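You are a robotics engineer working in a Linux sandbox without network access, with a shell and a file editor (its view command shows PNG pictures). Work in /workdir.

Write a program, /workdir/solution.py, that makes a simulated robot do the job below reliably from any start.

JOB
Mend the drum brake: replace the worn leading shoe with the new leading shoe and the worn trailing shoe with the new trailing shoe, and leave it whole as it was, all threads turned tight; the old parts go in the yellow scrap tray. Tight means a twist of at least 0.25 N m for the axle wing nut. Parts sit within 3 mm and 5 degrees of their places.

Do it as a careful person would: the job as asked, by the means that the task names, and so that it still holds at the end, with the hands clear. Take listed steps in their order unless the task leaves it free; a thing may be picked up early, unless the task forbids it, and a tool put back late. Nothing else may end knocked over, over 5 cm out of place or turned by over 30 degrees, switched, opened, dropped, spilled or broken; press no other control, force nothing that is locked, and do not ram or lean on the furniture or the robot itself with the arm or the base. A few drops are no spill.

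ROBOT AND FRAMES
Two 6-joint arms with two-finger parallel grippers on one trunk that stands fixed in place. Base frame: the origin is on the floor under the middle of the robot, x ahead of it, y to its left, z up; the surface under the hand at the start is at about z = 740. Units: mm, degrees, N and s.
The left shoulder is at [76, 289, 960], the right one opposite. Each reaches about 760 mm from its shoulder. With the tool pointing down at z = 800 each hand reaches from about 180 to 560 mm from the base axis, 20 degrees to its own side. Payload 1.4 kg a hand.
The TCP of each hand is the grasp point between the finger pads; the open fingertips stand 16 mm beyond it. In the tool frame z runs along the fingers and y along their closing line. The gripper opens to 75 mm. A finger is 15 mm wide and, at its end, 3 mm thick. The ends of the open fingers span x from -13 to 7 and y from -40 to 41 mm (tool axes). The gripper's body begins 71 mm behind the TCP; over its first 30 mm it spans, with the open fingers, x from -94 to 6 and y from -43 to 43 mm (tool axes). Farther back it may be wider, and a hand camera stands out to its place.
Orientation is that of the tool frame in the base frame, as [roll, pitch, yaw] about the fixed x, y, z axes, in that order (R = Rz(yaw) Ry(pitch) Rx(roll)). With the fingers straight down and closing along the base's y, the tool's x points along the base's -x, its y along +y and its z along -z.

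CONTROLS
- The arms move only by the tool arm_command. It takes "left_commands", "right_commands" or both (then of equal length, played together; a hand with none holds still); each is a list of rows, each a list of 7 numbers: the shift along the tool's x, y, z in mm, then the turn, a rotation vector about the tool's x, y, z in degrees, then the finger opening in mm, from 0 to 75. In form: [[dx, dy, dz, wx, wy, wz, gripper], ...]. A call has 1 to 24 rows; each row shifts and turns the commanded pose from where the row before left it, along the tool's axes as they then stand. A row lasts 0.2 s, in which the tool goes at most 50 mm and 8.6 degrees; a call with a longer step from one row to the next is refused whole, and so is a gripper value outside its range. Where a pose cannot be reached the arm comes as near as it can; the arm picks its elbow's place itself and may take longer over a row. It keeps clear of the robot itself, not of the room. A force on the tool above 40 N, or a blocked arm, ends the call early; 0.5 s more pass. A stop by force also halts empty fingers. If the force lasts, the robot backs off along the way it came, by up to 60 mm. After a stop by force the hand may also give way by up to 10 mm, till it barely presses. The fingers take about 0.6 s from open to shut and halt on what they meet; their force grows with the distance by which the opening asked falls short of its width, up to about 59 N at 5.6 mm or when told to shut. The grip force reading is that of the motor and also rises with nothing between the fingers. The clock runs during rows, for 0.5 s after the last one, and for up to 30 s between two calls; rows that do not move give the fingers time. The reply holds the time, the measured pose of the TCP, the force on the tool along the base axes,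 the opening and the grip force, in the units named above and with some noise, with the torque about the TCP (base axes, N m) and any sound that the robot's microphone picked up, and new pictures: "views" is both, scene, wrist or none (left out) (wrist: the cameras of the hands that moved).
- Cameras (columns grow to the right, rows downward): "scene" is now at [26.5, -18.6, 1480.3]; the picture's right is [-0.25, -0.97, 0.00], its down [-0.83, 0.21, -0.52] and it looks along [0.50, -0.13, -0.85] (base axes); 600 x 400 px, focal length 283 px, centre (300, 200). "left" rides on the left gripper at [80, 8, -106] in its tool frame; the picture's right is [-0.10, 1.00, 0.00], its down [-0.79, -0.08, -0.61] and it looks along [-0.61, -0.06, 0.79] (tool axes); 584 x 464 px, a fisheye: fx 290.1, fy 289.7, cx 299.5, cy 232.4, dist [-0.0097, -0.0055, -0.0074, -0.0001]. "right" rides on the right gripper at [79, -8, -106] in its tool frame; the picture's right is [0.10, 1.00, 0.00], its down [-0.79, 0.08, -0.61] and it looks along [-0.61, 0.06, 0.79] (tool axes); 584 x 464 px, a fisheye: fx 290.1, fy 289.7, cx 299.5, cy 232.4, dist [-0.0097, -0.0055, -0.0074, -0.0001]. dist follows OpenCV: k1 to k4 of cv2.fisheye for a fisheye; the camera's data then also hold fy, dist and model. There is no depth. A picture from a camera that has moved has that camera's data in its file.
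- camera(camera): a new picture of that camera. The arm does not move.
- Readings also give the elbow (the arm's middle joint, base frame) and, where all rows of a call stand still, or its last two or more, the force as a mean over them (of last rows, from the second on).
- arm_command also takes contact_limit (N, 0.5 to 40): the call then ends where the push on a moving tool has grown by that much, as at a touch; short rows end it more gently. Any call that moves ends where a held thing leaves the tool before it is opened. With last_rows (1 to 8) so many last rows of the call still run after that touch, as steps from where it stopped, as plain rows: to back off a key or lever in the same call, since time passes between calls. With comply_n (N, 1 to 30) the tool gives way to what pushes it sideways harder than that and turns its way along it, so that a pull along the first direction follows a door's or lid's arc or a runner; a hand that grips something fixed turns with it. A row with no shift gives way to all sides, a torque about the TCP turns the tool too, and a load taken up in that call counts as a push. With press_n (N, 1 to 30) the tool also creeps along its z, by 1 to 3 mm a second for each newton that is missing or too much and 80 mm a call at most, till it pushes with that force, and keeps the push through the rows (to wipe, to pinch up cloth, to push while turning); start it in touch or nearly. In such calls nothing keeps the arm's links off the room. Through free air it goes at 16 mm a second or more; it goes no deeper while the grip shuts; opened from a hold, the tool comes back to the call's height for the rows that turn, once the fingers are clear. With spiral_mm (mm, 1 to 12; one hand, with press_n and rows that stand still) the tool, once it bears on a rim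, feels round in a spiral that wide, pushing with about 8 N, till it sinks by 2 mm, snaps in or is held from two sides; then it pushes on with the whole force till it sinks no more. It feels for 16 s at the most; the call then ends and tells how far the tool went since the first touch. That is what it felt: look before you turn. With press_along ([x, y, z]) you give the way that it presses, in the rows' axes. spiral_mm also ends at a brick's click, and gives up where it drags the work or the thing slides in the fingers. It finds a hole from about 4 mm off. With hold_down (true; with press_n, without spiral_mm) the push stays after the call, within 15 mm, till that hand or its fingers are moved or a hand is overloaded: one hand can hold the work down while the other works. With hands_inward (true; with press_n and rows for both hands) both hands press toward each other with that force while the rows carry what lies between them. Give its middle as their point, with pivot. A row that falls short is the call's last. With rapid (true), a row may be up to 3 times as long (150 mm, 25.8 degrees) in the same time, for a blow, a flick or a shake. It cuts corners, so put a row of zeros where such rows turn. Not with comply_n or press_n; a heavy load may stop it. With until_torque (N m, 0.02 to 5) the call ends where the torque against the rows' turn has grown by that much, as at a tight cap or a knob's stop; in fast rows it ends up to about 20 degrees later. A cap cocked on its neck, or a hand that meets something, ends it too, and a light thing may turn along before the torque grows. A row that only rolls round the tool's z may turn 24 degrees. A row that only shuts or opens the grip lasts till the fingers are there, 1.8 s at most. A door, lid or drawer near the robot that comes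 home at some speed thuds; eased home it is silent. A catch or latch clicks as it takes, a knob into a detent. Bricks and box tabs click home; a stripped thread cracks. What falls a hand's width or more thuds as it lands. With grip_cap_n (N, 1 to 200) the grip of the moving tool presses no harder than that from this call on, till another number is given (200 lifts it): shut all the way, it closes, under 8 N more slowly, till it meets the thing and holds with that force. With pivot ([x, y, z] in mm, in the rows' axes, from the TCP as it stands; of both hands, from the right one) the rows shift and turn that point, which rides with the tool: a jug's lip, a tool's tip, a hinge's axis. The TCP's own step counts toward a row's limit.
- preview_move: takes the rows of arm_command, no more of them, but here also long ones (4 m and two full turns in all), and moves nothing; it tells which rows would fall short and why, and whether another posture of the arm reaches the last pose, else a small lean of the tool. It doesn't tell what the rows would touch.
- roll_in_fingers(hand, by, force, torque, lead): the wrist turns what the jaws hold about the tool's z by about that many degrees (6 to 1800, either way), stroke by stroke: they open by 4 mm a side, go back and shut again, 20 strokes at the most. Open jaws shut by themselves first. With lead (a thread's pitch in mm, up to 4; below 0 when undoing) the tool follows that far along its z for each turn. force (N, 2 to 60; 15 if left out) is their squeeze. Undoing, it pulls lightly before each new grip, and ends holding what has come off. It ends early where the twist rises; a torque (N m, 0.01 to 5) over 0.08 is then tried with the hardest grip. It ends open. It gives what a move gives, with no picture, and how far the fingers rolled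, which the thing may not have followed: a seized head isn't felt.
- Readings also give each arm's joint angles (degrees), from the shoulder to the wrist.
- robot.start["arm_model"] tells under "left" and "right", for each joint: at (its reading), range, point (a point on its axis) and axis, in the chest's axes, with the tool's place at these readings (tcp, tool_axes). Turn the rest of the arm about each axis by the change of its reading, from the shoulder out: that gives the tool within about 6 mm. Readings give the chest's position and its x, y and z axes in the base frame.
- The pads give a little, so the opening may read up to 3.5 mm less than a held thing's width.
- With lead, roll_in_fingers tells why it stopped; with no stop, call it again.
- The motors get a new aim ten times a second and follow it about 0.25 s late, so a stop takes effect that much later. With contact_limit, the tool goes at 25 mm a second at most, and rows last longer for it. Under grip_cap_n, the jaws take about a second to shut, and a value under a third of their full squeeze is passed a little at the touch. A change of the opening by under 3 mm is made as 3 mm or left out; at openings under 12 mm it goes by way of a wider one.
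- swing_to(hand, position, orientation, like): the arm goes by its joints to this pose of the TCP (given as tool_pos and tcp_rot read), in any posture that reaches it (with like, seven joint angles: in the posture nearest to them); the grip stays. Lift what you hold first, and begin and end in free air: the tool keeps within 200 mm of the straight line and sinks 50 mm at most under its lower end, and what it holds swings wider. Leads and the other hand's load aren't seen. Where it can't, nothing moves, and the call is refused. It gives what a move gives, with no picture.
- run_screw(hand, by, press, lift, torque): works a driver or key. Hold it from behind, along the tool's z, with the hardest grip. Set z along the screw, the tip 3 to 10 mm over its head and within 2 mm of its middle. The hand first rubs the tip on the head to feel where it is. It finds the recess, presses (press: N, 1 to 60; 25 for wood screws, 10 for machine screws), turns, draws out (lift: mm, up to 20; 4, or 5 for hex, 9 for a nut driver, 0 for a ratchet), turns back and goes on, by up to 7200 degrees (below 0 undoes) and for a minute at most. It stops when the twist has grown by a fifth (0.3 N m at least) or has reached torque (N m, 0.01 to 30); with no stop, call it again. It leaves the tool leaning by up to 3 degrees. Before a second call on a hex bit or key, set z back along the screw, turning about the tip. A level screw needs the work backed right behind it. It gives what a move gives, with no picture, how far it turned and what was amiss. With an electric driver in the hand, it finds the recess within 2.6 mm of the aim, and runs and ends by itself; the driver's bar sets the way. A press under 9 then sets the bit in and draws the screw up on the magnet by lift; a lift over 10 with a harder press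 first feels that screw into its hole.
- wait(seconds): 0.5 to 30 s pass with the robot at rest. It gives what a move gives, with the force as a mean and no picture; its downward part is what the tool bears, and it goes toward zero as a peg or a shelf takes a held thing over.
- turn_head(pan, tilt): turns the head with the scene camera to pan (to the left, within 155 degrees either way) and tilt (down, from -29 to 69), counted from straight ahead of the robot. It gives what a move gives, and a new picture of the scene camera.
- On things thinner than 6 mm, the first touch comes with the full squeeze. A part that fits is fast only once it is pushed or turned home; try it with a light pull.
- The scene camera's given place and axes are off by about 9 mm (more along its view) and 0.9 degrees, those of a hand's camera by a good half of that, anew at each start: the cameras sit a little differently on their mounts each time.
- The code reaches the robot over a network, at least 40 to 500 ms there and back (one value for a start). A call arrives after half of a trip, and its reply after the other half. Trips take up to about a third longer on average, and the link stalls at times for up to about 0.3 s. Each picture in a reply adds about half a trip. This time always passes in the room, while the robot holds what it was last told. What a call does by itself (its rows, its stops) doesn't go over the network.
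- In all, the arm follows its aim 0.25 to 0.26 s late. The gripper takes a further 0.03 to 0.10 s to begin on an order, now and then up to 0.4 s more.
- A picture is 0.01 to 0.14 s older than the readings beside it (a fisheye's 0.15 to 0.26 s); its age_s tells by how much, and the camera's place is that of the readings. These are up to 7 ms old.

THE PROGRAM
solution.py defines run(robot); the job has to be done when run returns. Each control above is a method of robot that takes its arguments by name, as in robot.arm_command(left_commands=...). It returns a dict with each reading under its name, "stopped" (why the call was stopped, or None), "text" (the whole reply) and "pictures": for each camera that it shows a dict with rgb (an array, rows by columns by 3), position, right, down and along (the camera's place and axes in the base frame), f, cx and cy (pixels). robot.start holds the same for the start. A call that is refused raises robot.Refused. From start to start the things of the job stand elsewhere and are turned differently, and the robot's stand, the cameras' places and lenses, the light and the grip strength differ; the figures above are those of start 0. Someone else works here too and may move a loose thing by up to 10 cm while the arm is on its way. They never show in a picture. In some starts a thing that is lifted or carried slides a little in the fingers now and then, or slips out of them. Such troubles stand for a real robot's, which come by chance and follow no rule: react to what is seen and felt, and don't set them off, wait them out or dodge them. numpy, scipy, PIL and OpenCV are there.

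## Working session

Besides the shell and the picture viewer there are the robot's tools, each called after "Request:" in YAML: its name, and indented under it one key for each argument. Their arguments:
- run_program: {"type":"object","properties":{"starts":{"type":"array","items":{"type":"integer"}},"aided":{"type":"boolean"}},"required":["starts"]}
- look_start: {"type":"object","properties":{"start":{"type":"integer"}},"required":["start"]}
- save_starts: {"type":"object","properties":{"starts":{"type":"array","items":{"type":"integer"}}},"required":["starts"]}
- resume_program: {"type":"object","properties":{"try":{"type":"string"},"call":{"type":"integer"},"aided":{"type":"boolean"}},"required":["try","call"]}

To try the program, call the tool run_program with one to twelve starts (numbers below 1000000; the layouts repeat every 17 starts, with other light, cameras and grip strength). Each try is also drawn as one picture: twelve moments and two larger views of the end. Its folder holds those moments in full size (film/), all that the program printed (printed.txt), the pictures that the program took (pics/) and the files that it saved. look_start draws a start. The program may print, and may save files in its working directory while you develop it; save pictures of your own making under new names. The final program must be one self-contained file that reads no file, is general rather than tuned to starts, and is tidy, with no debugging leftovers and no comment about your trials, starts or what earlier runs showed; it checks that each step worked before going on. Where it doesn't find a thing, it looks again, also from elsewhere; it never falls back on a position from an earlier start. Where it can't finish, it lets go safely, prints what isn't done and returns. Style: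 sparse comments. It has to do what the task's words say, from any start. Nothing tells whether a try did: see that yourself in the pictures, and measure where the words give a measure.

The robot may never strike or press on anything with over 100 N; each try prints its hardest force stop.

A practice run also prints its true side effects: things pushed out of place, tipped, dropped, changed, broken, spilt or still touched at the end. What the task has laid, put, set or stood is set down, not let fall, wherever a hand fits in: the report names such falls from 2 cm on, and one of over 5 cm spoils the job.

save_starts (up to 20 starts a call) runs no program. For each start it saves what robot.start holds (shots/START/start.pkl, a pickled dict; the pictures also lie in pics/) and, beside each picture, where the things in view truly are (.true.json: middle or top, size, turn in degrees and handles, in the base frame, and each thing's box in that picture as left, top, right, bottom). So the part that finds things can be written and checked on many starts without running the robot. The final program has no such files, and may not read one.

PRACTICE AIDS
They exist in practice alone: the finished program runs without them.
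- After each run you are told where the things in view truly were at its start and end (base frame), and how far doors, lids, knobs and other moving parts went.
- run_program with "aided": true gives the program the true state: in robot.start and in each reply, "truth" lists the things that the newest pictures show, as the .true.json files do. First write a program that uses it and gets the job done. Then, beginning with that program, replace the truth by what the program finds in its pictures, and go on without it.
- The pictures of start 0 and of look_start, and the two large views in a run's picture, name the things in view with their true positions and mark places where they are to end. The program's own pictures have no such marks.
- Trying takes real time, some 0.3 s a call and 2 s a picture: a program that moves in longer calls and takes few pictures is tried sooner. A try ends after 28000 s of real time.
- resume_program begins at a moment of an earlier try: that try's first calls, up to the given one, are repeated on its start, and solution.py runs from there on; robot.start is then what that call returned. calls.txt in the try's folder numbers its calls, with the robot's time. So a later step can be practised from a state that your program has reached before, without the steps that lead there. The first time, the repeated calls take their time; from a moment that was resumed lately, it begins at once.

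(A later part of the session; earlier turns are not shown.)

```bash
cd /workdir; head -c 29000 src/p5_task.py
```

```text
# ---------------------------------------------------------------- the job

TIGHT = 0.45  # N m


class Job:
    def __init__(self, robot):
        self.robot, self.belief = robot, Belief()
        self.left, self.right = self.hands = [Hand(robot, side, self.belief) for side in ('left', 'right')]
        self.near = self.active = self.left

        def thing(*args, **options):
            return Thing(self.belief, *args, **options)

        def shoe(side, new):
            name = '%s %s shoe' % ('new' if new else 'worn', 'trailing' if side > 0 else 'leading')
            return thing(name, shoe_shape(side, new), 55, SHOE_Z, (1.3, 1.5, 2.5, 1.3), pose([0, 0, 8.8]), 0.8,
                         twin=shoe_shape(-side, new).moved(pose(R=rot(z=184 * side))))

        self.brake = thing('brake', None, 105)
        self.tray = thing('tray', box_shape(155, 195, 35), 125, period=180)
        self.board = thing('board', box_shape(300, 300, 9), 210, period=90)
        self.nut = thing('nut', nut_shape(), 28, NUT_Z + THREAD, weight=0.4, period=180)
        self.nut.seat = pose([0, 0, NUT_Z])
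        self.drum = thing('drum', drum_shape(), 64, DRUM_Z, (2, 1.8, 2.5, 180), weight=4.7, period=20)
        self.spring = thing('spring', spring_shape(), 38, SPRING_Z, (1.8, 1.8, 4.5, 4), pose([0, 0, 6.6], rot(y=13)))
        self.worn, self.new = ({side: shoe(side, new) for side in (-1, 1)} for new in (False, True))
        self.shoes = [*self.worn.values(), *self.new.values()]
        self.spots = {}
        for part in (self.nut, self.drum, self.spring, *self.worn.values()):
            part.host = self.brake
        self.dress()

    def steps(self):
        steps = [('find the things', self.survey), ('take off the nut', self.remove_nut),
                 ('take off the drum', self.remove_drum), ('take out the spring', self.remove_spring)]
        for side in (-1, 1):
            steps += [('scrap the ' + self.worn[side].name, partial(self.scrap_shoe, side)),
                      ('fit the ' + self.new[side].name, partial(self.fit_shoe, side))]
        return steps + [('refit the spring', self.fit_spring), ('refit the drum', self.fit_drum),
                        ('put on the nut', self.fit_nut), ('tighten the nut', self.tighten),
                        ('take the hands away', self.clear)]

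    def attempt(self, step):
        why = None
        for _ in range(6):
            try:
                if why:
                    self.recover(self.active)
                return step()
            except Mishap as mishap:
                why = mishap
                note('MISHAP', why)
        raise Trouble(why)

    def recover(self, hand):
        """Free the hand unless it still holds its part, and look for a part that it has lost."""
        part = hand.held
        if part and hand.inspect(hand.snap()) and hand.width > 2:
            return
        if part:
            part.put(hand.pose @ hand.in_hand, 30)
        hand.held, hand.load = None, 0.0
        hand.set_grip(hand.opening)
        if part and norm((part.pose - self.brake.pose)[:2, 3]) < 60:
            hand.travel(hand.viewpoint(apply(self.brake.pose, part.home[:3, 3]), 220))
            self.settle(hand, part)
        elif part:
            self.find(hand, part)

    def let_go(self):
        """Set down whatever is still held, and take the hands away."""
        hand = self.active
        with suppress(Trouble, Mishap, self.robot.Refused):
            if hand.held:
                self.park(hand)
        with suppress(Mishap, self.robot.Refused):
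            hand.held, hand.load = None, 0.0
            hand.set_grip(hand.opening)
            self.clear()

    def clear(self):
        for hand in self.hands:
            if hand.pose[2, 3] < 975 or hand.sign * hand.pose[1, 3] < 250:
                hand.withdraw()

    # ------------------------------------------------------------ looking

    def dress(self):
        """Give the brake the looks of what is mounted on it."""
        parts = [self.drum] if self.drum.host else [part for part in (self.spring, *self.shoes) if part.host]
        self.brake.shape = Shape(base_shape() if self.drum.host else plate_shape(),
                                 *[part.shape.moved(part.seat) for part in parts])

    def axle(self, hand):
        shape = Shape()
        shape.cylinder((0, 0), 4, 50, AXLE_TOP)
        return [(shape, inv(hand.camera) @ self.brake.pose)]

    def check_hold(self, hand):
        hand.picture = hand.snap()
        if hand.held and not hand.inspect(hand.picture, self.axle(hand)):
            raise Mishap('the %s is not seen in the fingers' % hand.held.name)

    def look(self, hand, thing):
        """Take a picture and learn from it; tells whether the thing is about where it was expected."""
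        self.check_hold(hand)
        return hand.locate(thing.host or thing, hand.picture, [self.nut] if self.nut.host else [])

    def measure(self, hand, part, sigma, turns=(0,)):
        """A part's pose in the brake, from the last picture, or None."""
        M = inv(hand.camera) @ self.brake.pose
        prior, others = M @ part.seat, hand.blockers() + self.axle(hand)
        fit = best_fit(hand.picture, part.shape, prior, np.diag(np.square(sigma)), others, 8, variants(prior, turns))
        return inv(M) @ fit.pose if fit.support > 0.5 else None

    def settle(self, hand, part):
        """See how a part has come to rest in the brake, or else where it has gone."""
        part.host, part.seat = self.brake, part.home
        self.dress()
        self.look(hand, self.brake)
        turns = range(-90, 90, 6) if part is self.nut else range(-12, 13, 3)
        seat = self.measure(hand, part, [2, 2, 4, 5, 5, max(turns)], turns)
        note('seat', seat)
        if seat is None:
            part.put(part.pose, 30)
            self.dress()
            self.find(hand, part)
        else:
            part.seat = seat
            self.dress()

    def find(self, hand, thing, around=None):
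        """Search for a thing from one viewpoint after another."""
        thing = thing.host or thing
        expected = thing.pose if around is None else around
        centre = np.r_[expected[:2, 3], TABLE]
        half, step = (60, 12) if thing is self.brake else (thing.period / 2, 20)
        turns = yaw_of(expected) + np.arange(step / 2 - half, half, step)
        for shift in ((0, 0), (-80, 0), (0, 100), (0, -100), (80, 0), (-80, 150), (-80, -150)):
            point = centre + [*shift, 40 if thing is self.brake else 0]
            view = hand.viewpoint(point, 290)
            if hand.slack(view) < 0 or norm((point - hand.base)[:2]) < 230 or point[1] < min(centre[1], self.right.base[1]):
                continue
            hand.travel(view)
            pic = hand.picture = hand.snap()
            T = search(pic, hand.camera, thing, point, 150, turns, hand.blockers(), 0.5 if thing.radius > 60 else 0.85)
            if T is not None:
                if thing in self.shoes:
                    thing.put(T, 10, 5, 5)
                else:
                    thing.put(pose([*T[:2, 3], TABLE], rot(z=yaw_of(T))) @ thing.rest, 10)
                if hand.locate(thing, pic):
                    return
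        raise Trouble('the %s was not found' % thing.name)

    def survey(self):
        self.clear()
        missing = [(self.brake, range(-75, 76, 15)), (self.tray, range(-90, 90, 10)), (self.board, range(-40, 50, 10))]
        for pan, tilt in ((0, 60), (20, 55), (-20, 55)):
            pic = Picture(self.robot.turn_head(pan=pan, tilt=tilt)['pictures']['scene'])
            for thing, turns in missing:
                T = search(pic, pic.place, thing, np.array([480, 0]), 480, turns)
                if T is not None:
                    thing.put(pose([*T[:2, 3], TABLE], rot(z=yaw_of(T))), 10, turn=2)
            missing = [(thing, turns) for thing, turns in missing if thing.origin is None]
            if not missing:
                break
        else:
            raise Trouble('the %s was not found' % missing[0][0].name)
        self.near = min(self.hands, key=lambda hand: norm(self.brake.pose[:3, 3] - hand.base))
        for hand, thing in ((self.right, self.tray), (self.left, self.board)):
            pictures = [self.use(hand).picture]
            for target in (self.brake, thing):
                hand.travel(hand.viewpoint(apply(target.pose, [0, 0, 40]) - [60 * (target is self.board), 0, 0], 300))
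                pictures.append(hand.snap())
                hand.calibrate(pictures)
                if not hand.locate(target, pictures[-1]) and target is not self.board:
                    self.find(hand, target)
        for shoe in self.new.values():
            self.find(self.left, shoe, shifted(self.board.pose, [-90, -30, 0]))
        for part in (self.drum, self.spring, self.nut):
            self.spots[part] = self.free_spot(self.near, part)

    def free_spot(self, hand, part):
        """An empty place on the table, with room for the hand and its camera."""
        grid = np.stack(np.meshgrid(np.arange(205 + part.radius, 460, 10), np.arange(-280, 281, 10)), -1).reshape(-1, 2)
        reach = norm(grid - hand.base[:2])
        way = (grid - hand.base[:2]) / reach[:, None]
        room = np.min([reach - 230, 490 - reach, grid[:, 0] - 30 * way[:, 0] - TOOL_LIMIT[0],
                       grid[:, 0] - 138 * way[:, 0] - LENS_LIMIT[0]], 0)
        for thing, half in ((self.brake, (75, 80)), (self.tray, (80, 100)), (self.board, (150, 150))):
            local = apply(inv(thing.pose), np.c_[grid, np.full(len(grid), TABLE)])[:, :2]
            room = np.minimum(room, norm(np.maximum(abs(local) - half, 0)) - part.radius - 10)
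        lying = [(other, other.pose) for other in (*self.shoes, *self.spots) if not other.host]
        for other, T in lying + list(self.spots.items()):
            for back in (0, 60, 120) if other is self.drum else (0,):
                if other is not part:
                    room = np.minimum(room, norm(grid - way * back - T[:2, 3]) - other.radius - part.radius - 10)
        best = np.argmax(np.minimum(room, 25) - norm(grid - self.brake.pose[:2, 3]) / 100)
        note('room', room[best], grid[best])
        if room[best] < 0:
            raise Trouble('there is no room for the ' + part.name)
        return pose([*grid[best], TABLE])

    # ------------------------------------------------------------ handling

    def use(self, hand):
        if hand is not self.active:
            self.clear()
        self.active = hand
        return hand

    def azimuth(self, hand, thing):
        """The yaw, in a thing's own frame, at which the hand faces it."""
        return wrap(bearing(thing.pose[:3, 3] - hand.base) - yaw_of(thing.pose))

    def choose(self, hand, grasp, *places):
        """The least leaning form of a grasp with which the hand reaches all these poses of a part."""
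        for lean in range(20, 46, 2):
            if min(hand.slack(T @ grasp(lean)) for T in places) > 7:
                return grasp(lean)
        raise Trouble('a place is out of reach')

    def approach(self, hand, thing, goal, height):
        """Come down to some height over a goal that moves with a thing, watching that thing."""
        for _ in range(4):
            if hand.slack(goal()) < 0:
                raise Mishap('the %s is out of reach' % thing.name)
            hand.travel(goal())
            if self.look(hand, thing):
                hand.go(*[hand.eased(T) for T in stages(hand.pose, raised(goal(), height), 20, 7.5)], within=2)
                if self.look(hand, thing):
                    return
            self.find(hand, thing)
        raise Trouble('the %s is lost from sight' % thing.name)

    def pick(self, hand, part, grasp, opening, width, lift, force=200):
        if hand.held is part:
            return
        hand.grip = hand.opening = opening
        self.approach(hand, part, lambda: part.pose @ grasp, 22)
        goal = part.pose @ grasp
        hand.go(raised(goal, 9), within=1, step=4)
        hand.go(goal, step=1.5)
        if abs(hand.set_grip(0, force) - width) > 2.5:
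            raise Mishap('the grip on the %s is wrong' % part.name)
        self.lift(hand, part, lift)

    def lift(self, hand, part, height):
        hand.held, hand.in_hand, hand.load = part, inv(hand.pose) @ part.pose, part.weight
        part.put(part.pose, 10)
        self.dress()
        hand.go(raised(hand.pose, height), step=2 + height / 30)
        self.check_hold(hand)

    def release(self, hand, opening):
        hand.held, hand.load = None, 0.0
        hand.go(hand.pose)
        hand.set_grip(opening)
        hand.go(hand.eased(raised(hand.pose, 25)), step=4)

    def lay(self, hand, place):
        """Set the held part down, and see that it lies there."""
        part = hand.held
        hand.go(raised(place @ inv(hand.in_hand), 20), step=20, within=3)
        self.check_hold(hand)
        hand.go(raised(place @ inv(hand.in_hand), -4), step=2)
        if (hand.pose @ hand.in_hand - place)[2, 3] > 8:
            raise Mishap('the %s does not come down' % part.name)
        part.put(place, 4, 2, 2, 4)
        self.release(hand, hand.opening)
        if not self.look(hand, part):
            self.find(hand, part)

    def park(self, hand):
        part = hand.held
        spot = self.spots[part] if part in self.spots else self.free_spot(hand, part)
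        place = spot @ pose(R=rot(z=bearing(spot[:3, 3] - hand.base) - heading(inv(hand.in_hand)))) @ part.rest
        hand.travel(place @ inv(hand.in_hand))
        self.lay(hand, place)

    def insert(self, hand, grasp, home, point, entry, sink, push):
        """Feel the held part into its home; at a point of it, it meets its mate some way above that."""
        def aim(height, offset=(0, 0)):
            return self.brake.pose @ shifted(home, [*offset, height]) @ inv(hand.in_hand)

        def height():
            return apply(inv(self.brake.pose @ home) @ hand.pose @ hand.in_hand, point)[2] - point[2]

        name, down = hand.held.name, (0, 0, -push)
        self.approach(hand, self.brake, lambda: aim(0), entry + 14)
        slide = between(grasp @ pose([0, 0, 12]), inv(hand.in_hand) @ pose([0, 0, 12]))
        note('slide', slide)
        if norm(slide[:3]) > 6 or norm(slide[3:]) > 12:
            self.park(hand)
            raise Mishap('the %s has slid in the fingers' % name)
        for _ in range(3):
            hand.go(aim(entry + 4), within=1, step=3)
            self.look(hand, self.brake)
            hand.go(aim(entry + 2.5), within=0.8, step=3)
            hand.go(aim(entry - 1), step=0.7)
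            hand.go(aim(entry - 1), push=down)
            note('touch', height() - entry)
            for spread, turn in ((0.2, 52), (0.35, -52)):
                if height() > entry - sink:
                    hand.go(*[aim(entry - 1, polar(spread * k, turn * k)) for k in range(1, 21)], aim(entry - 1), push=down)
                    note('spiral', height() - entry)
            if height() < entry - sink:
                hand.go(aim(0), step=2.5)
                hand.load = 0.0
                hand.go(aim(0), push=down)
                note('home', height())
                return
        raise Mishap('the %s does not go in' % name)

    def leave(self, hand, opening):
        """Let go of the held part in the brake, and see that it is seated."""
        part = hand.held
        self.release(hand, opening)
        self.settle(hand, part)
        if not part.seated:
            raise Mishap('the %s is not seated' % part.name)

    # ------------------------------------------------------------ the nut

    def nut_grasp(self, yaw, lean):
        return pinch([0, 0, 5], yaw, lean, 4.6)

    def read_nut(self, hand):
        """Measure the turn and the height of the nut on its axle."""
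        if not self.look(hand, self.brake):
            raise Mishap('the brake has moved')
        T = self.measure(hand, self.nut, [0.4, 0.4, 2, 1, 1, 90], range(-90, 90, 6))
        if T is None:
            raise Mishap('the nut is not seen')
        self.nut.seat = pose([0, 0, T[2, 3]], rot(z=yaw_of(T)))

    def face_nut(self, hand):
        """Bring the open fingers down round the nut; returns the lean that the strokes need."""
        centre = self.brake.pose @ pose([0, 0, NUT_Z + THREAD], rot(z=self.azimuth(hand, self.brake)))
        grasp = self.choose(hand, partial(self.nut_grasp, 0), *[centre @ pose(R=rot(z=a)) for a in (-50, 50)])
        hand.grip = hand.opening = 70
        self.approach(hand, self.brake, lambda: pose(self.nut.pose[:3, 3], centre[:3, :3]) @ grasp, 25)
        self.read_nut(hand)
        return 180 - tilt_of(grasp)

    def arc(self, hand, lean, end):
        """Poses of the hand round the nut, from its present heading to another."""
        yaws = np.linspace(heading(hand.pose), end, 2 + int(abs(heading(hand.pose) - end) / 14))[1:]
        return [hand.eased(pose(self.nut.pose[:3, 3]) @ self.nut_grasp(yaw, lean), 3) for yaw in yaws]

    def grip_nut(self, hand, lean, least):
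        """Take the nut by its hub or by the tips of its wings, at the first heading from the least on."""
        wing = yaw_of(self.nut.pose)
        start = least + (wing - least) % 90
        by_hub = abs(wrap(start - wing, 180)) < 45
        hand.go(*self.arc(hand, lean, start), step=4, turn=16, within=2.2, rapid=True)
        if abs(hand.set_grip(0, 200) - (17.7 if by_hub else 46.5)) > 3:
            raise Mishap('the grip on the nut is wrong')
        return by_hub

    def turn_nut(self, hand, lean, end, **options):
        before = heading(hand.pose)
        stopped = hand.follow(self.arc(hand, lean, end), **options)
        turn = heading(hand.pose) - before
        self.nut.seat = self.nut.seat @ pose([0, 0, turn * PITCH / 360], rot(z=turn))
        note('turn', round(before), round(turn), hand.width, hand.twist, stopped, self.nut.seat[2, 3])
        return stopped

    def unscrew(self, hand):
        lean, middle = self.face_nut(hand), bearing(self.brake.pose[:3, 3] - hand.base)
        for count in range(45):
            by_hub = self.grip_nut(hand, lean, middle - 55)
            self.turn_nut(hand, lean, middle + 46)
            if by_hub and self.nut.seat[2, 3] > NUT_Z + THREAD - 0.7:
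                low = hand.pose
                hand.go(hand.eased(raised(low, 12), 2), step=2)
                rise = (hand.pose - low)[2, 3]
                note('pull', rise)
                if rise > 4:
                    self.nut.seat, hand.opening = raised(self.nut.seat, rise), 45
                    return self.lift(hand, self.nut, 12)
                hand.go(low, step=3)
            hand.set_grip(70)
            if count < 2 or count % 3 == 1:
                self.read_nut(hand)
        raise Trouble('the nut does not come off')

    def remove_nut(self):
        hand = self.use(self.near)
        if self.nut.host:
            self.unscrew(hand)
        if hand.held:
            self.park(hand)

    def fit_nut(self):
        hand, nut = self.use(self.near), self.nut
        if nut.host:
            return
        yaw = 180 * (abs(heading(inv(hand.in_hand)) if hand.held else self.azimuth(hand, nut)) > 90)
        nut.home = pose([0, 0, NUT_Z + THREAD], rot(z=self.azimuth(hand, self.brake) + 30 - yaw))
        grasp = self.choose(hand, partial(self.nut_grasp, yaw), self.brake.pose @ raised(nut.home, 25))
        self.pick(hand, nut, grasp, 45, 17.7, 20)
        self.insert(hand, grasp, nut.home, [0, 0, 0], AXLE_TOP - NUT_Z - THREAD, 3.5, 2.5)
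        self.leave(hand, 70)

    def wring(self, hand, lean, limit, twist):
        """Turn on in small steps; tells whether the twist was reached with the grip intact."""
        width = hand.width
        for _ in range(20):
            if heading(hand.pose) < limit:
                break
            self.turn_nut(hand, lean, heading(hand.pose) - 6, turn=2)
            if hand.width < width - 2:
                break
            if hand.twist > twist:
                return True
        return False

    def tighten(self):
        """Under load the hub slips until the edges of the fingers meet the wings, so no stroke is short."""
        hand, idle = self.use(self.near), [0.1]
        lean, middle = self.face_nut(hand), bearing(self.brake.pose[:3, 3] - hand.base)
        for count in range(45):
            self.grip_nut(hand, lean, middle - 20)
            met = self.turn_nut(hand, lean, min(middle - 46, heading(hand.pose) - 50), turn=5, until_torque=0.2)
            idle.append(hand.twist)
            tight = met and self.wring(hand, lean, middle - 68, np.median(idle) + TIGHT)
            hand.set_grip(70)
            if met or count % 3 == 2 or self.nut.seat[2, 3] < NUT_Z + 1.2:
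                self.read_nut(hand)
            if tight and self.nut.seat[2, 3] < NUT_Z + 2:
                return
            if tight:
                raise Trouble('the nut is stuck above its seat')
        raise Trouble('the nut does not come tight')

    # ------------------------------------------------------------ the drum

    def pick_drum(self, hand):
        yaw = self.azimuth(hand, self.brake)
        grasp = self.choose(hand, lambda lean: pinch([0, 0, 43], yaw, lean, 4.6), self.brake.pose @ raised(self.drum.home, 85))
        self.pick(hand, self.drum, grasp, 75, 53.5, 85 if self.drum.host else 20)
        return grasp

    def remove_drum(self):
        hand = self.use(self.near)
        if self.drum.host:
            self.pick_drum(hand)
        if hand.held:
            self.park(hand)

    def fit_drum(self):
        hand = self.use(self.near)
        if not self.drum.seated:
            self.insert(hand, self.pick_drum(hand), self.drum.home, [0, 0, 11], 68, 4, 3)
            self.leave(hand, 75)

    # ------------------------------------------------------------ the spring

    def remove_spring(self):
        hand = self.use(self.near)
        if self.spring.host:
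            grasp = self.choose(hand, lambda lean: pinch([0, 0, -4.2], 0, lean, 1), raised(self.spring.pose, 25))
            self.pick(hand, self.spring, grasp, 56, 45, 22, 30)
        if hand.held:
            self.park(hand)

    def fit_spring(self):
        hand, spring = self.use(self.near), self.spring
        if spring.seated:
            return
        if spring.host:
            self.remove_spring()
        grasp = self.choose(hand, lambda lean: pinch([HOLE[0], 0, -3.7], 0, lean, 4), self.brake.pose @ raised(spring.home, 25))
        self.pick(hand, spring, grasp, 75, 63.8, 20, 30)
        self.insert(hand, grasp, spring.home, [HOLE[0], 0, 0], 8.2, 2.2, 1.5)
        self.leave(hand, 69)

    # ------------------------------------------------------------ the shoes

    def pick_shoe(self, hand, shoe, side):
        yaw = 0.7 * self.azimuth(hand, self.brake)
        grasp = self.choose(hand, lambda lean: pinch([*polar(47.9, yaw + 90 * side), 1.5], yaw, lean, 5.5),
                            self.brake.pose @ raised(shoe.home, 28))
        self.pick(hand, shoe, grasp, 21, 7.3, 28)
        return grasp

    def scrap_shoe(self, side):
        hand, shoe = self.use(self.right), self.worn[side]

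        def scrapped():
            return not shoe.host and not hand.held and (abs(apply(inv(self.tray.pose) @ shoe.pose, [0, 30 * side, 0])[:2]) < (50, 70)).all()

        def place():
            flip = 180 * (abs(self.azimuth(hand, self.tray)) > 110)
            return self.tray.pose @ pose([0, 0, 4], rot(z=flip)) @ pose([0, 14 * side, 0]) @ shoe.rest

        if not scrapped():
            self.pick_shoe(hand, shoe, side)
            self.approach(hand, self.tray, lambda: place() @ inv(hand.in_hand), 70)
            self.lay(hand, place())
        if not scrapped():
            raise Mishap('the %s is not in the tray' % shoe.name)

    def fit_shoe(self, side):
        hand, shoe, eye = self.use(self.left), self.new[side], np.r_[EYE * [1, side], 0]
        if not shoe.seated:
            self.insert(hand, self.pick_shoe(hand, shoe, side), turned(shoe.home, rot(z=-2 * side), eye), eye, 19, 3.5, 2.5)
            hand.go(self.brake.pose @ turned(shoe.home, rot(z=1.5 * side), eye) @ inv(hand.in_hand), turn=0.6)
            self.leave(hand, 21)


def run(robot):
    job = Job(robot)
    steps = job.steps()
    for i, (_, step) in enumerate(steps):
        try:
            job.attempt(step)
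        except (Trouble, robot.Refused) as why:
            job.let_go()
            print('Stopped: %s. Not done: %s.' % (why, '; '.join(name for name, _ in steps[i:])))
            return
    print('Both shoes are changed, and the nut is tight.')
```

```bash
cd /workdir; cat dev/debug.py dev/all.py dev/build.sh dev/sum.sh dev/rp.py dev/lg.py dev/mont.py dev/t1.py; cat dev/resume.txt; nproc; free -g
```

```text
# ================================================================ development hooks
import pickle, time, os, traceback
np.set_printoptions(precision=1, suppress=True, linewidth=200)
_n = [0]
_last = {}
CALLS = [0]
ROBOT = [None]


def note(*args):
    print('   ', *[round(float(a), 2) if isinstance(a, float) else between(np.eye(4), a) if np.shape(a) == (4, 4) else a for a in args], '@%d' % CALLS[0])


def overlay(pic, shape, M, others=(), tag=''):
    P, kind, uv, n = pic.edges(shape, M, others)
    lo, hi = (uv.min(0), uv.max(0)) if len(P) else (np.zeros(2), np.array([584, 464]))
    size = max(120, (hi - lo).max() + 50)
    sc = 560 / size
    o = (lo + hi) / 2 - size / 2
    im = cv2.warpAffine(pic.rgb, np.array([[sc, 0, -o[0] * sc], [0, sc, -o[1] * sc]]), (560, 560), flags=cv2.INTER_CUBIC)
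    im = np.clip(im * (200 / max(np.percentile(im, 97), 60)), 0, 255).astype(np.uint8)
    if len(P):
        off, st = pic.match(kind, uv, n, 2)
        for p, g in zip(uv, (st > 1.8) & (abs(off) < 0.9)):
            cv2.circle(im, tuple(np.round((p - o) * sc * 16).astype(int)), 15, (0, 255, 0) if g else (255, 0, 0), -1, cv2.LINE_AA, 4)
    im = np.ascontiguousarray(im[::-1, ::-1, ::-1])
    cv2.putText(im, tag, (4, 30), 0, 0.45, (0, 255, 255), 1)
    return im


_best = best_fit


def best_fit(pic, shape, prior, spread, others=(), *a, **kw):
    fit = _best(pic, shape, prior, spread, others, *a, **kw)
    _last.update(fit=fit, pic=pic, shape=shape, prior=prior, spread=spread, others=others)
    return fit


def _report(kind, hand, name, T=None):
    fit = _last['fit']
    _n[0] += 1
    tag = '%d %s %s %s sup %.2f sh %.2f d %s' % (_n[0], hand.side[0], kind, name, fit.support, fit.share, between(_last['prior'], fit.pose))
    print('  ', tag, *(() if T is None else ('at', T[:3, 3] - [0, 0, TABLE], rotvec(T[:3, :3]))), '@%d' % CALLS[0])
    cv2.imwrite('ov%03d.jpg' % _n[0], overlay(_last['pic'], _last['shape'], fit.pose, _last['others'], tag))


def _wrap(cls, name, after):
    f = getattr(cls, name)

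    def g(*a, **kw):
        r = f(*a, **kw)
        after(r, *a)
        return r
    setattr(cls, name, g)


_wrap(Hand, 'locate', lambda r, h, thing, *a: _report('see' if r else 'MISS', h, thing.name, thing.pose))
_wrap(Hand, 'inspect', lambda r, h, *a: _report('held' if r else 'NOTHELD', h, h.held.name, h.pose @ h.in_hand))
_wrap(Job, 'measure', lambda r, job, h, part, *a: _report('meas', h, part.name))
_wrap(Hand, 'calibrate', lambda r, h, *a: note('cal', h.side, r, h.mount[:3, 3]))
_wrap(Job, 'choose', lambda r, *a: note('lean', round(180 - tilt_of(r))))
_wrap(Job, 'lift', lambda r, job, h, *a: note('width', h.width))
_search = search


def search(pic, camera, thing, *a, **kw):
    t = time.time()
    T = _search(pic, camera, thing, *a, **kw)
    note('search', thing.name, T if T is not None else 'NONE', '%.0fs' % (time.time() - t))
    return T


class Spy:
    def __init__(self, robot):
        self._r = robot
        self.truth = {t['name']: t for t in robot.start.get('truth', [])}
        self.start, self.t = robot.start, 0

    def __getattr__(self, name):
        f = getattr(self._r, name)
        if name == 'Refused':
            return f

        def call(**kw):
            rep = f(**kw)
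            CALLS[0] += 1
            self.t = rep.get('t', self.t)
            pickle.dump((CALLS[0], name, kw, {k: v for k, v in rep.items() if k != 'pictures'}), open('log.pkl', 'ab'))
            self.truth.update({t['name']: t for t in rep.get('truth', [])})
            self.last = rep
            extra = {k: v for k, v in rep.items() if v is not None and not k.startswith(('left_', 'right_', 'chest', 'head', 'stopped in')) and k not in ('text', 't', 'truth', 'pictures', 'taken', 'stops so far') and 'joints allow' not in k}
            if extra:
                print('  !! call', CALLS[0], name, extra)
            return rep
        return call


def tr(*names):
    for k, t in ROBOT[0].truth.items():
        if any(n in k for n in names) and 'centre' in t:
            print('    truth', t['name'], t['centre'], 'yaw', t['yaw'], 'tilt', t['tilt'], t['foot_top_z'])


def objects(job):
    return [job, job.belief, *job.hands, job.brake, job.tray, job.board, job.nut, job.drum, job.spring, *job.shoes]


def save(job, k):
    obs = objects(job)

    class P(pickle.Pickler):
        def persistent_id(self, o):
            return next((i for i, x in enumerate(obs) if x is o), None)
    skip = ('robot', 'shape', 'twin', 'picture', 'reply', 'rest', 'radius', 'weight', 'play', 'period')
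    with open('st%02d_%d.pkl' % (k, CALLS[0]), 'wb') as f:
        P(f).dump([{a: v for a, v in o.__dict__.items() if a not in skip} for o in obs])


def begin(robot):
    """Returns the job and the first step to do."""
    robot = ROBOT[0] = Spy(robot)
    if robot.start['t'] < 1:
        return Job(robot), 0
    path = open('/workdir/dev/resume.txt').read().strip()
    robot.start = pickle.load(open('/workdir/shots/0/start.pkl', 'rb'))
    job = Job(robot)
    obs = objects(job)

    class U(pickle.Unpickler):
        def persistent_load(self, i):
            return obs[i]
    for o, d in zip(obs, U(open(path, 'rb')).load()):
        o.__dict__.update(d)
    job.dress()
    k, CALLS[0] = map(int, path.split('/st')[-1][:-4].split('_'))
    rep = robot.wait(seconds=0.5)
    for h in job.hands:
        h.note(rep)
    return job, k


def play(job, first, last=99):
    for k, (name, step) in list(enumerate(job.steps()))[first:last]:
        print('STEP', k, name, '@%d' % CALLS[0], 't %.0f' % ROBOT[0].t)
        try:
            job.attempt(step) if hasattr(job, 'attempt') else step()
        except (Trouble, Mishap) as e:
            print('FAILED', k, name, repr(e), '@%d' % CALLS[0])
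            job.let_go()
            return False
        save(job, k + 1)
    return True


def run(robot):
    job, first = begin(robot)
    play(job, first, int(open('/workdir/dev/last.txt').read()))
    tr('')
#!/bin/bash
# build.sh [experiment file]
cd /workdir; cat src/p[0-9]*.py > solution.py
if [ -n "$1" ]; then cat dev/debug.py "$1" >> solution.py; fi
python3 -c "import ast;ast.parse(open('/workdir/solution.py').read())"
#!/bin/bash
# short digest of a run's printed.txt
for d in "$@"; do echo "=== $d"; grep -E "STEP|!!|MISHAP|FAILED|MISS|NOTHELD|NONE|touch|spiral|home|seat|slide|pull|Trace|Error|cal |lean|room|search" $d/printed.txt | cut -c1-150 | sed 's/^ *//' | tr '\n' ';' | sed 's/STEP/\nSTEP/g; s/  */ /g'; echo; awk '/ sup /{for(i=1;i<=NF;i++) if($i=="sup" && $(i+1)<0.66) print}' $d/printed.txt | cut -c1-140; grep "turn " $d/printed.txt | tail -n 22 | awk '{printf "%s/%s/%s/%s ", $2,$3,$4,$5}'; echo; grep truth $d/printed.txt | grep -v -E "leaflet|tray|board" | sed 's/ *truth//' | tr '\n' ';'; echo; done
"""Offline replay: exec this with SRC set; replay(run, state_file, hooks) reruns the program on logged replies."""
import pickle, os, json, glob, sys
SRC = globals().get('SRC', '/workdir/src')
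exec(''.join(open(f).read() for f in sorted(glob.glob(SRC + '/p*.py'))))
exec(open('/workdir/dev/debug.py').read())
from PIL import Image
os.makedirs('/tmp/rp', exist_ok=True)
def load(run):
    f=open('/workdir/runs/%s/log.pkl'%run,'rb'); L={}
    while True:
        try: r=pickle.load(f); L[r[0]]=r
        except EOFError: return L
def loadpic(p):
    d=json.load(open(p[:-4]+'.json')); d['rgb']=np.array(Image.open(p).convert('RGB')); return d
class End(Exception): pass
class Replay:
    class Refused(Exception): pass
    def __init__(self, run, call):
        self.L, self.c = load(run), call
        files=sorted(glob.glob('/workdir/runs/%s/pics/*.png'%run), key=lambda f:int(os.path.basename(f).split('_')[0]))
        files=[f for f in files if not os.path.basename(f).startswith('000')]
        self.files=dict(zip([c for c in self.L if self.L[c][1] in('camera','turn_head')], files))
        self.start=pickle.load(open('/workdir/shots/0/start.pkl','rb'))
    def __getattr__(self, name):
        def call(**kw):
            self.c+=1; CALLS[0]=self.c
            if self.c not in self.L: raise End()
            _,n,k,rep=self.L[self.c]
            if n!=name: raise End('diverged at %d'%self.c)
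            rep=dict(rep)
            if self.c in self.files: rep['pictures']={kw.get('camera','scene'):loadpic(self.files[self.c])}
            return rep
        return call
def restore(run, k):
    path=glob.glob('/workdir/runs/%s/st%02d_*.pkl'%(run,k))[0]
    call=int(path[:-4].split('_')[-1])
    robot=Replay(run,call); robot.t=0; ROBOT[0]=robot; CALLS[0]=call
    job=Job(robot); obs=objects(job)
    class U(pickle.Unpickler):
        def persistent_load(self,i): return obs[i]
    for o,d in zip(obs,U(open(path,'rb')).load()): o.__dict__.update(d)
    job.dress(); os.chdir('/tmp/rp')
    return job
import pickle,os
exec(''.join(open('/workdir/src/'+f).read() for f in sorted(os.listdir('/workdir/src'))))
np.set_printoptions(precision=1, suppress=True, linewidth=200)
def load(run):
    f=open('/workdir/runs/%s/log.pkl'%run,'rb'); L={}
    while True:
        try: r=pickle.load(f); L[r[0]]=r
        except EOFError: return L
def rd(rep,s): return pose(rep[s+'_tool_pos'],Rotation.from_euler('xyz',rep[s+'_tcp_rot'],degrees=True).as_matrix())
def trace(L,s,a,b,T0=None):
    """commanded vs read pose, integrating rows from the first call"""
    T=T0
    for c in sorted(L):
        r=L[c]
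        if T is None and s+'_tool_pos' in r[3]: T=rd(pickle.load(open('/workdir/shots/%d/start.pkl'%START,'rb')),s)
        for row in r[2].get(s+'_commands',[]): T=nudged(T,np.array(row[:6]))
        if r[3].get('stopped') and s+'_commands' in r[2]: T=rd(r[3],s)
        if a<=c<=b and s+'_tool_pos' in r[3]:
            R=rd(r[3],s); print(c,r[1][:4],len(r[2].get(s+'_commands',[])),'read',R[:3,3],'cmd-read',T[:3,3]-R[:3,3],rotvec(T[:3,:3]@R[:3,:3].T),'F',r[3][s+'_force'],r[3][s+'_moment'],r[3][s+'_gripper_width'])
import sys, cv2, numpy as np
# mont.py out cols scale rot files...
out, cols, sc, rot = sys.argv[1], int(sys.argv[2]), float(sys.argv[3]), int(sys.argv[4])
ims=[]
for f in sys.argv[5:]:
    crop=None
    if '@' in f: f,crop=f.split('@'); crop=[int(x) for x in crop.split(',')]
    im=cv2.imread(f)
    if crop: im=im[crop[1]:crop[3],crop[0]:crop[2]]
    if rot: im=im[::-1,::-1]
    im=cv2.resize(im,None,fx=sc,fy=sc,interpolation=cv2.INTER_CUBIC if sc>1 else cv2.INTER_AREA)
    cv2.putText(im,'/'.join(f.split('/')[-3::2])[-28:],(4,14),0,0.45,(0,255,255),1)
    ims.append(im)
H=max(i.shape[0] for i in ims);W=max(i.shape[1] for i in ims)
ims=[cv2.copyMakeBorder(i,0,H-i.shape[0],0,W-i.shape[1],0) for i in ims]
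while len(ims)%cols: ims.append(ims[0]*0)
cv2.imwrite(out,np.vstack([np.hstack(ims[i:i+cols]) for i in range(0,len(ims),cols)]))


def probe(hand):
    for head, lean, z in ((0, 20, 757), (0, 30, 757), (-30, 20, 757), (-65, 20, 757), (-65, 20, 800), (0, 20, 800), (0, 20, 830), (0, 20, 850), (0, 5, 757)):
        y = 200 if head > -50 else -30
        goals = [tool([x, y, z], head * 1.0, lean) for x in range(340, 150, -10)]
        poses = [arm_pose(hand.base, hand.aim)] + goals
        rows = [[*map(float, between(A, B)), 70.0] for A, B in zip(poses, poses[1:])]
        try:
            r = ROBOT[0]._r.preview_move(left_commands=rows)
            print(head, lean, z, 'cam x0 %.0f z %.0f' % tuple(apply(goals[0], LENS)[[0, 2]]), r['text'][:330].replace('\n', ' | '))
        except Exception as e:
            print('refused', e)


def run(robot):
    job, first = begin(robot)
    job.nut.home = pose([0, 0, 106])
    probe(job.left)
    job.near = job.right
    job.attempt(job.tighten)
    tr('nut', 'back plate')
    hand = job.near = job.use(job.left)
    lean, middle = job.face_nut(hand), bearing(job.brake.pose[:3, 3] - hand.base)
    for k in range(2):
        job.grip_nut(hand, lean, middle - 55)
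        job.turn_nut(hand, lean, middle + 46)
        hand.set_grip(70)
        job.read_nut(hand)
        tr('nut', 'back plate')
    job.attempt(job.tighten)
    tr('nut', 'back plate')
/workdir/runs/022_start8/st13_689.pkl
2
               total        used        free      shared  buff/cache   available
Mem:               3           0           3           0           0           3
Swap:              0           0           0
```

```bash
cd /workdir; python3 dev/mont.py /tmp/a.png 2 1.3 0 runs/027_start109/pics/263_right.png runs/027_start107/pics/566_left.png runs/027_start107/pics/583_left.png; ls runs/027_start109 | head -30; ls runs/027_start109/pics | tail -20
```

```text
calls.txt
film
film.png
log.pkl
ov001.jpg
ov002.jpg
ov003.jpg
ov004.jpg
ov005.jpg
ov006.jpg
ov007.jpg
ov008.jpg
ov009.jpg
ov010.jpg
ov011.jpg
ov012.jpg
ov013.jpg
ov014.jpg
ov015.jpg
ov016.jpg
ov017.jpg
ov018.jpg
ov019.jpg
ov020.jpg
ov021.jpg
ov022.jpg
ov023.jpg
ov024.jpg
ov025.jpg
ov026.jpg
373_right.json
373_right.png
376_right.json
376_right.png
383_right.json
383_right.png
387_left.json
387_left.png
390_left.json
390_left.png
401_left.json
401_left.png
405_left.json
405_left.png
409_left.json
409_left.png
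415_left.json
415_left.png
429_left.json
429_left.png
```

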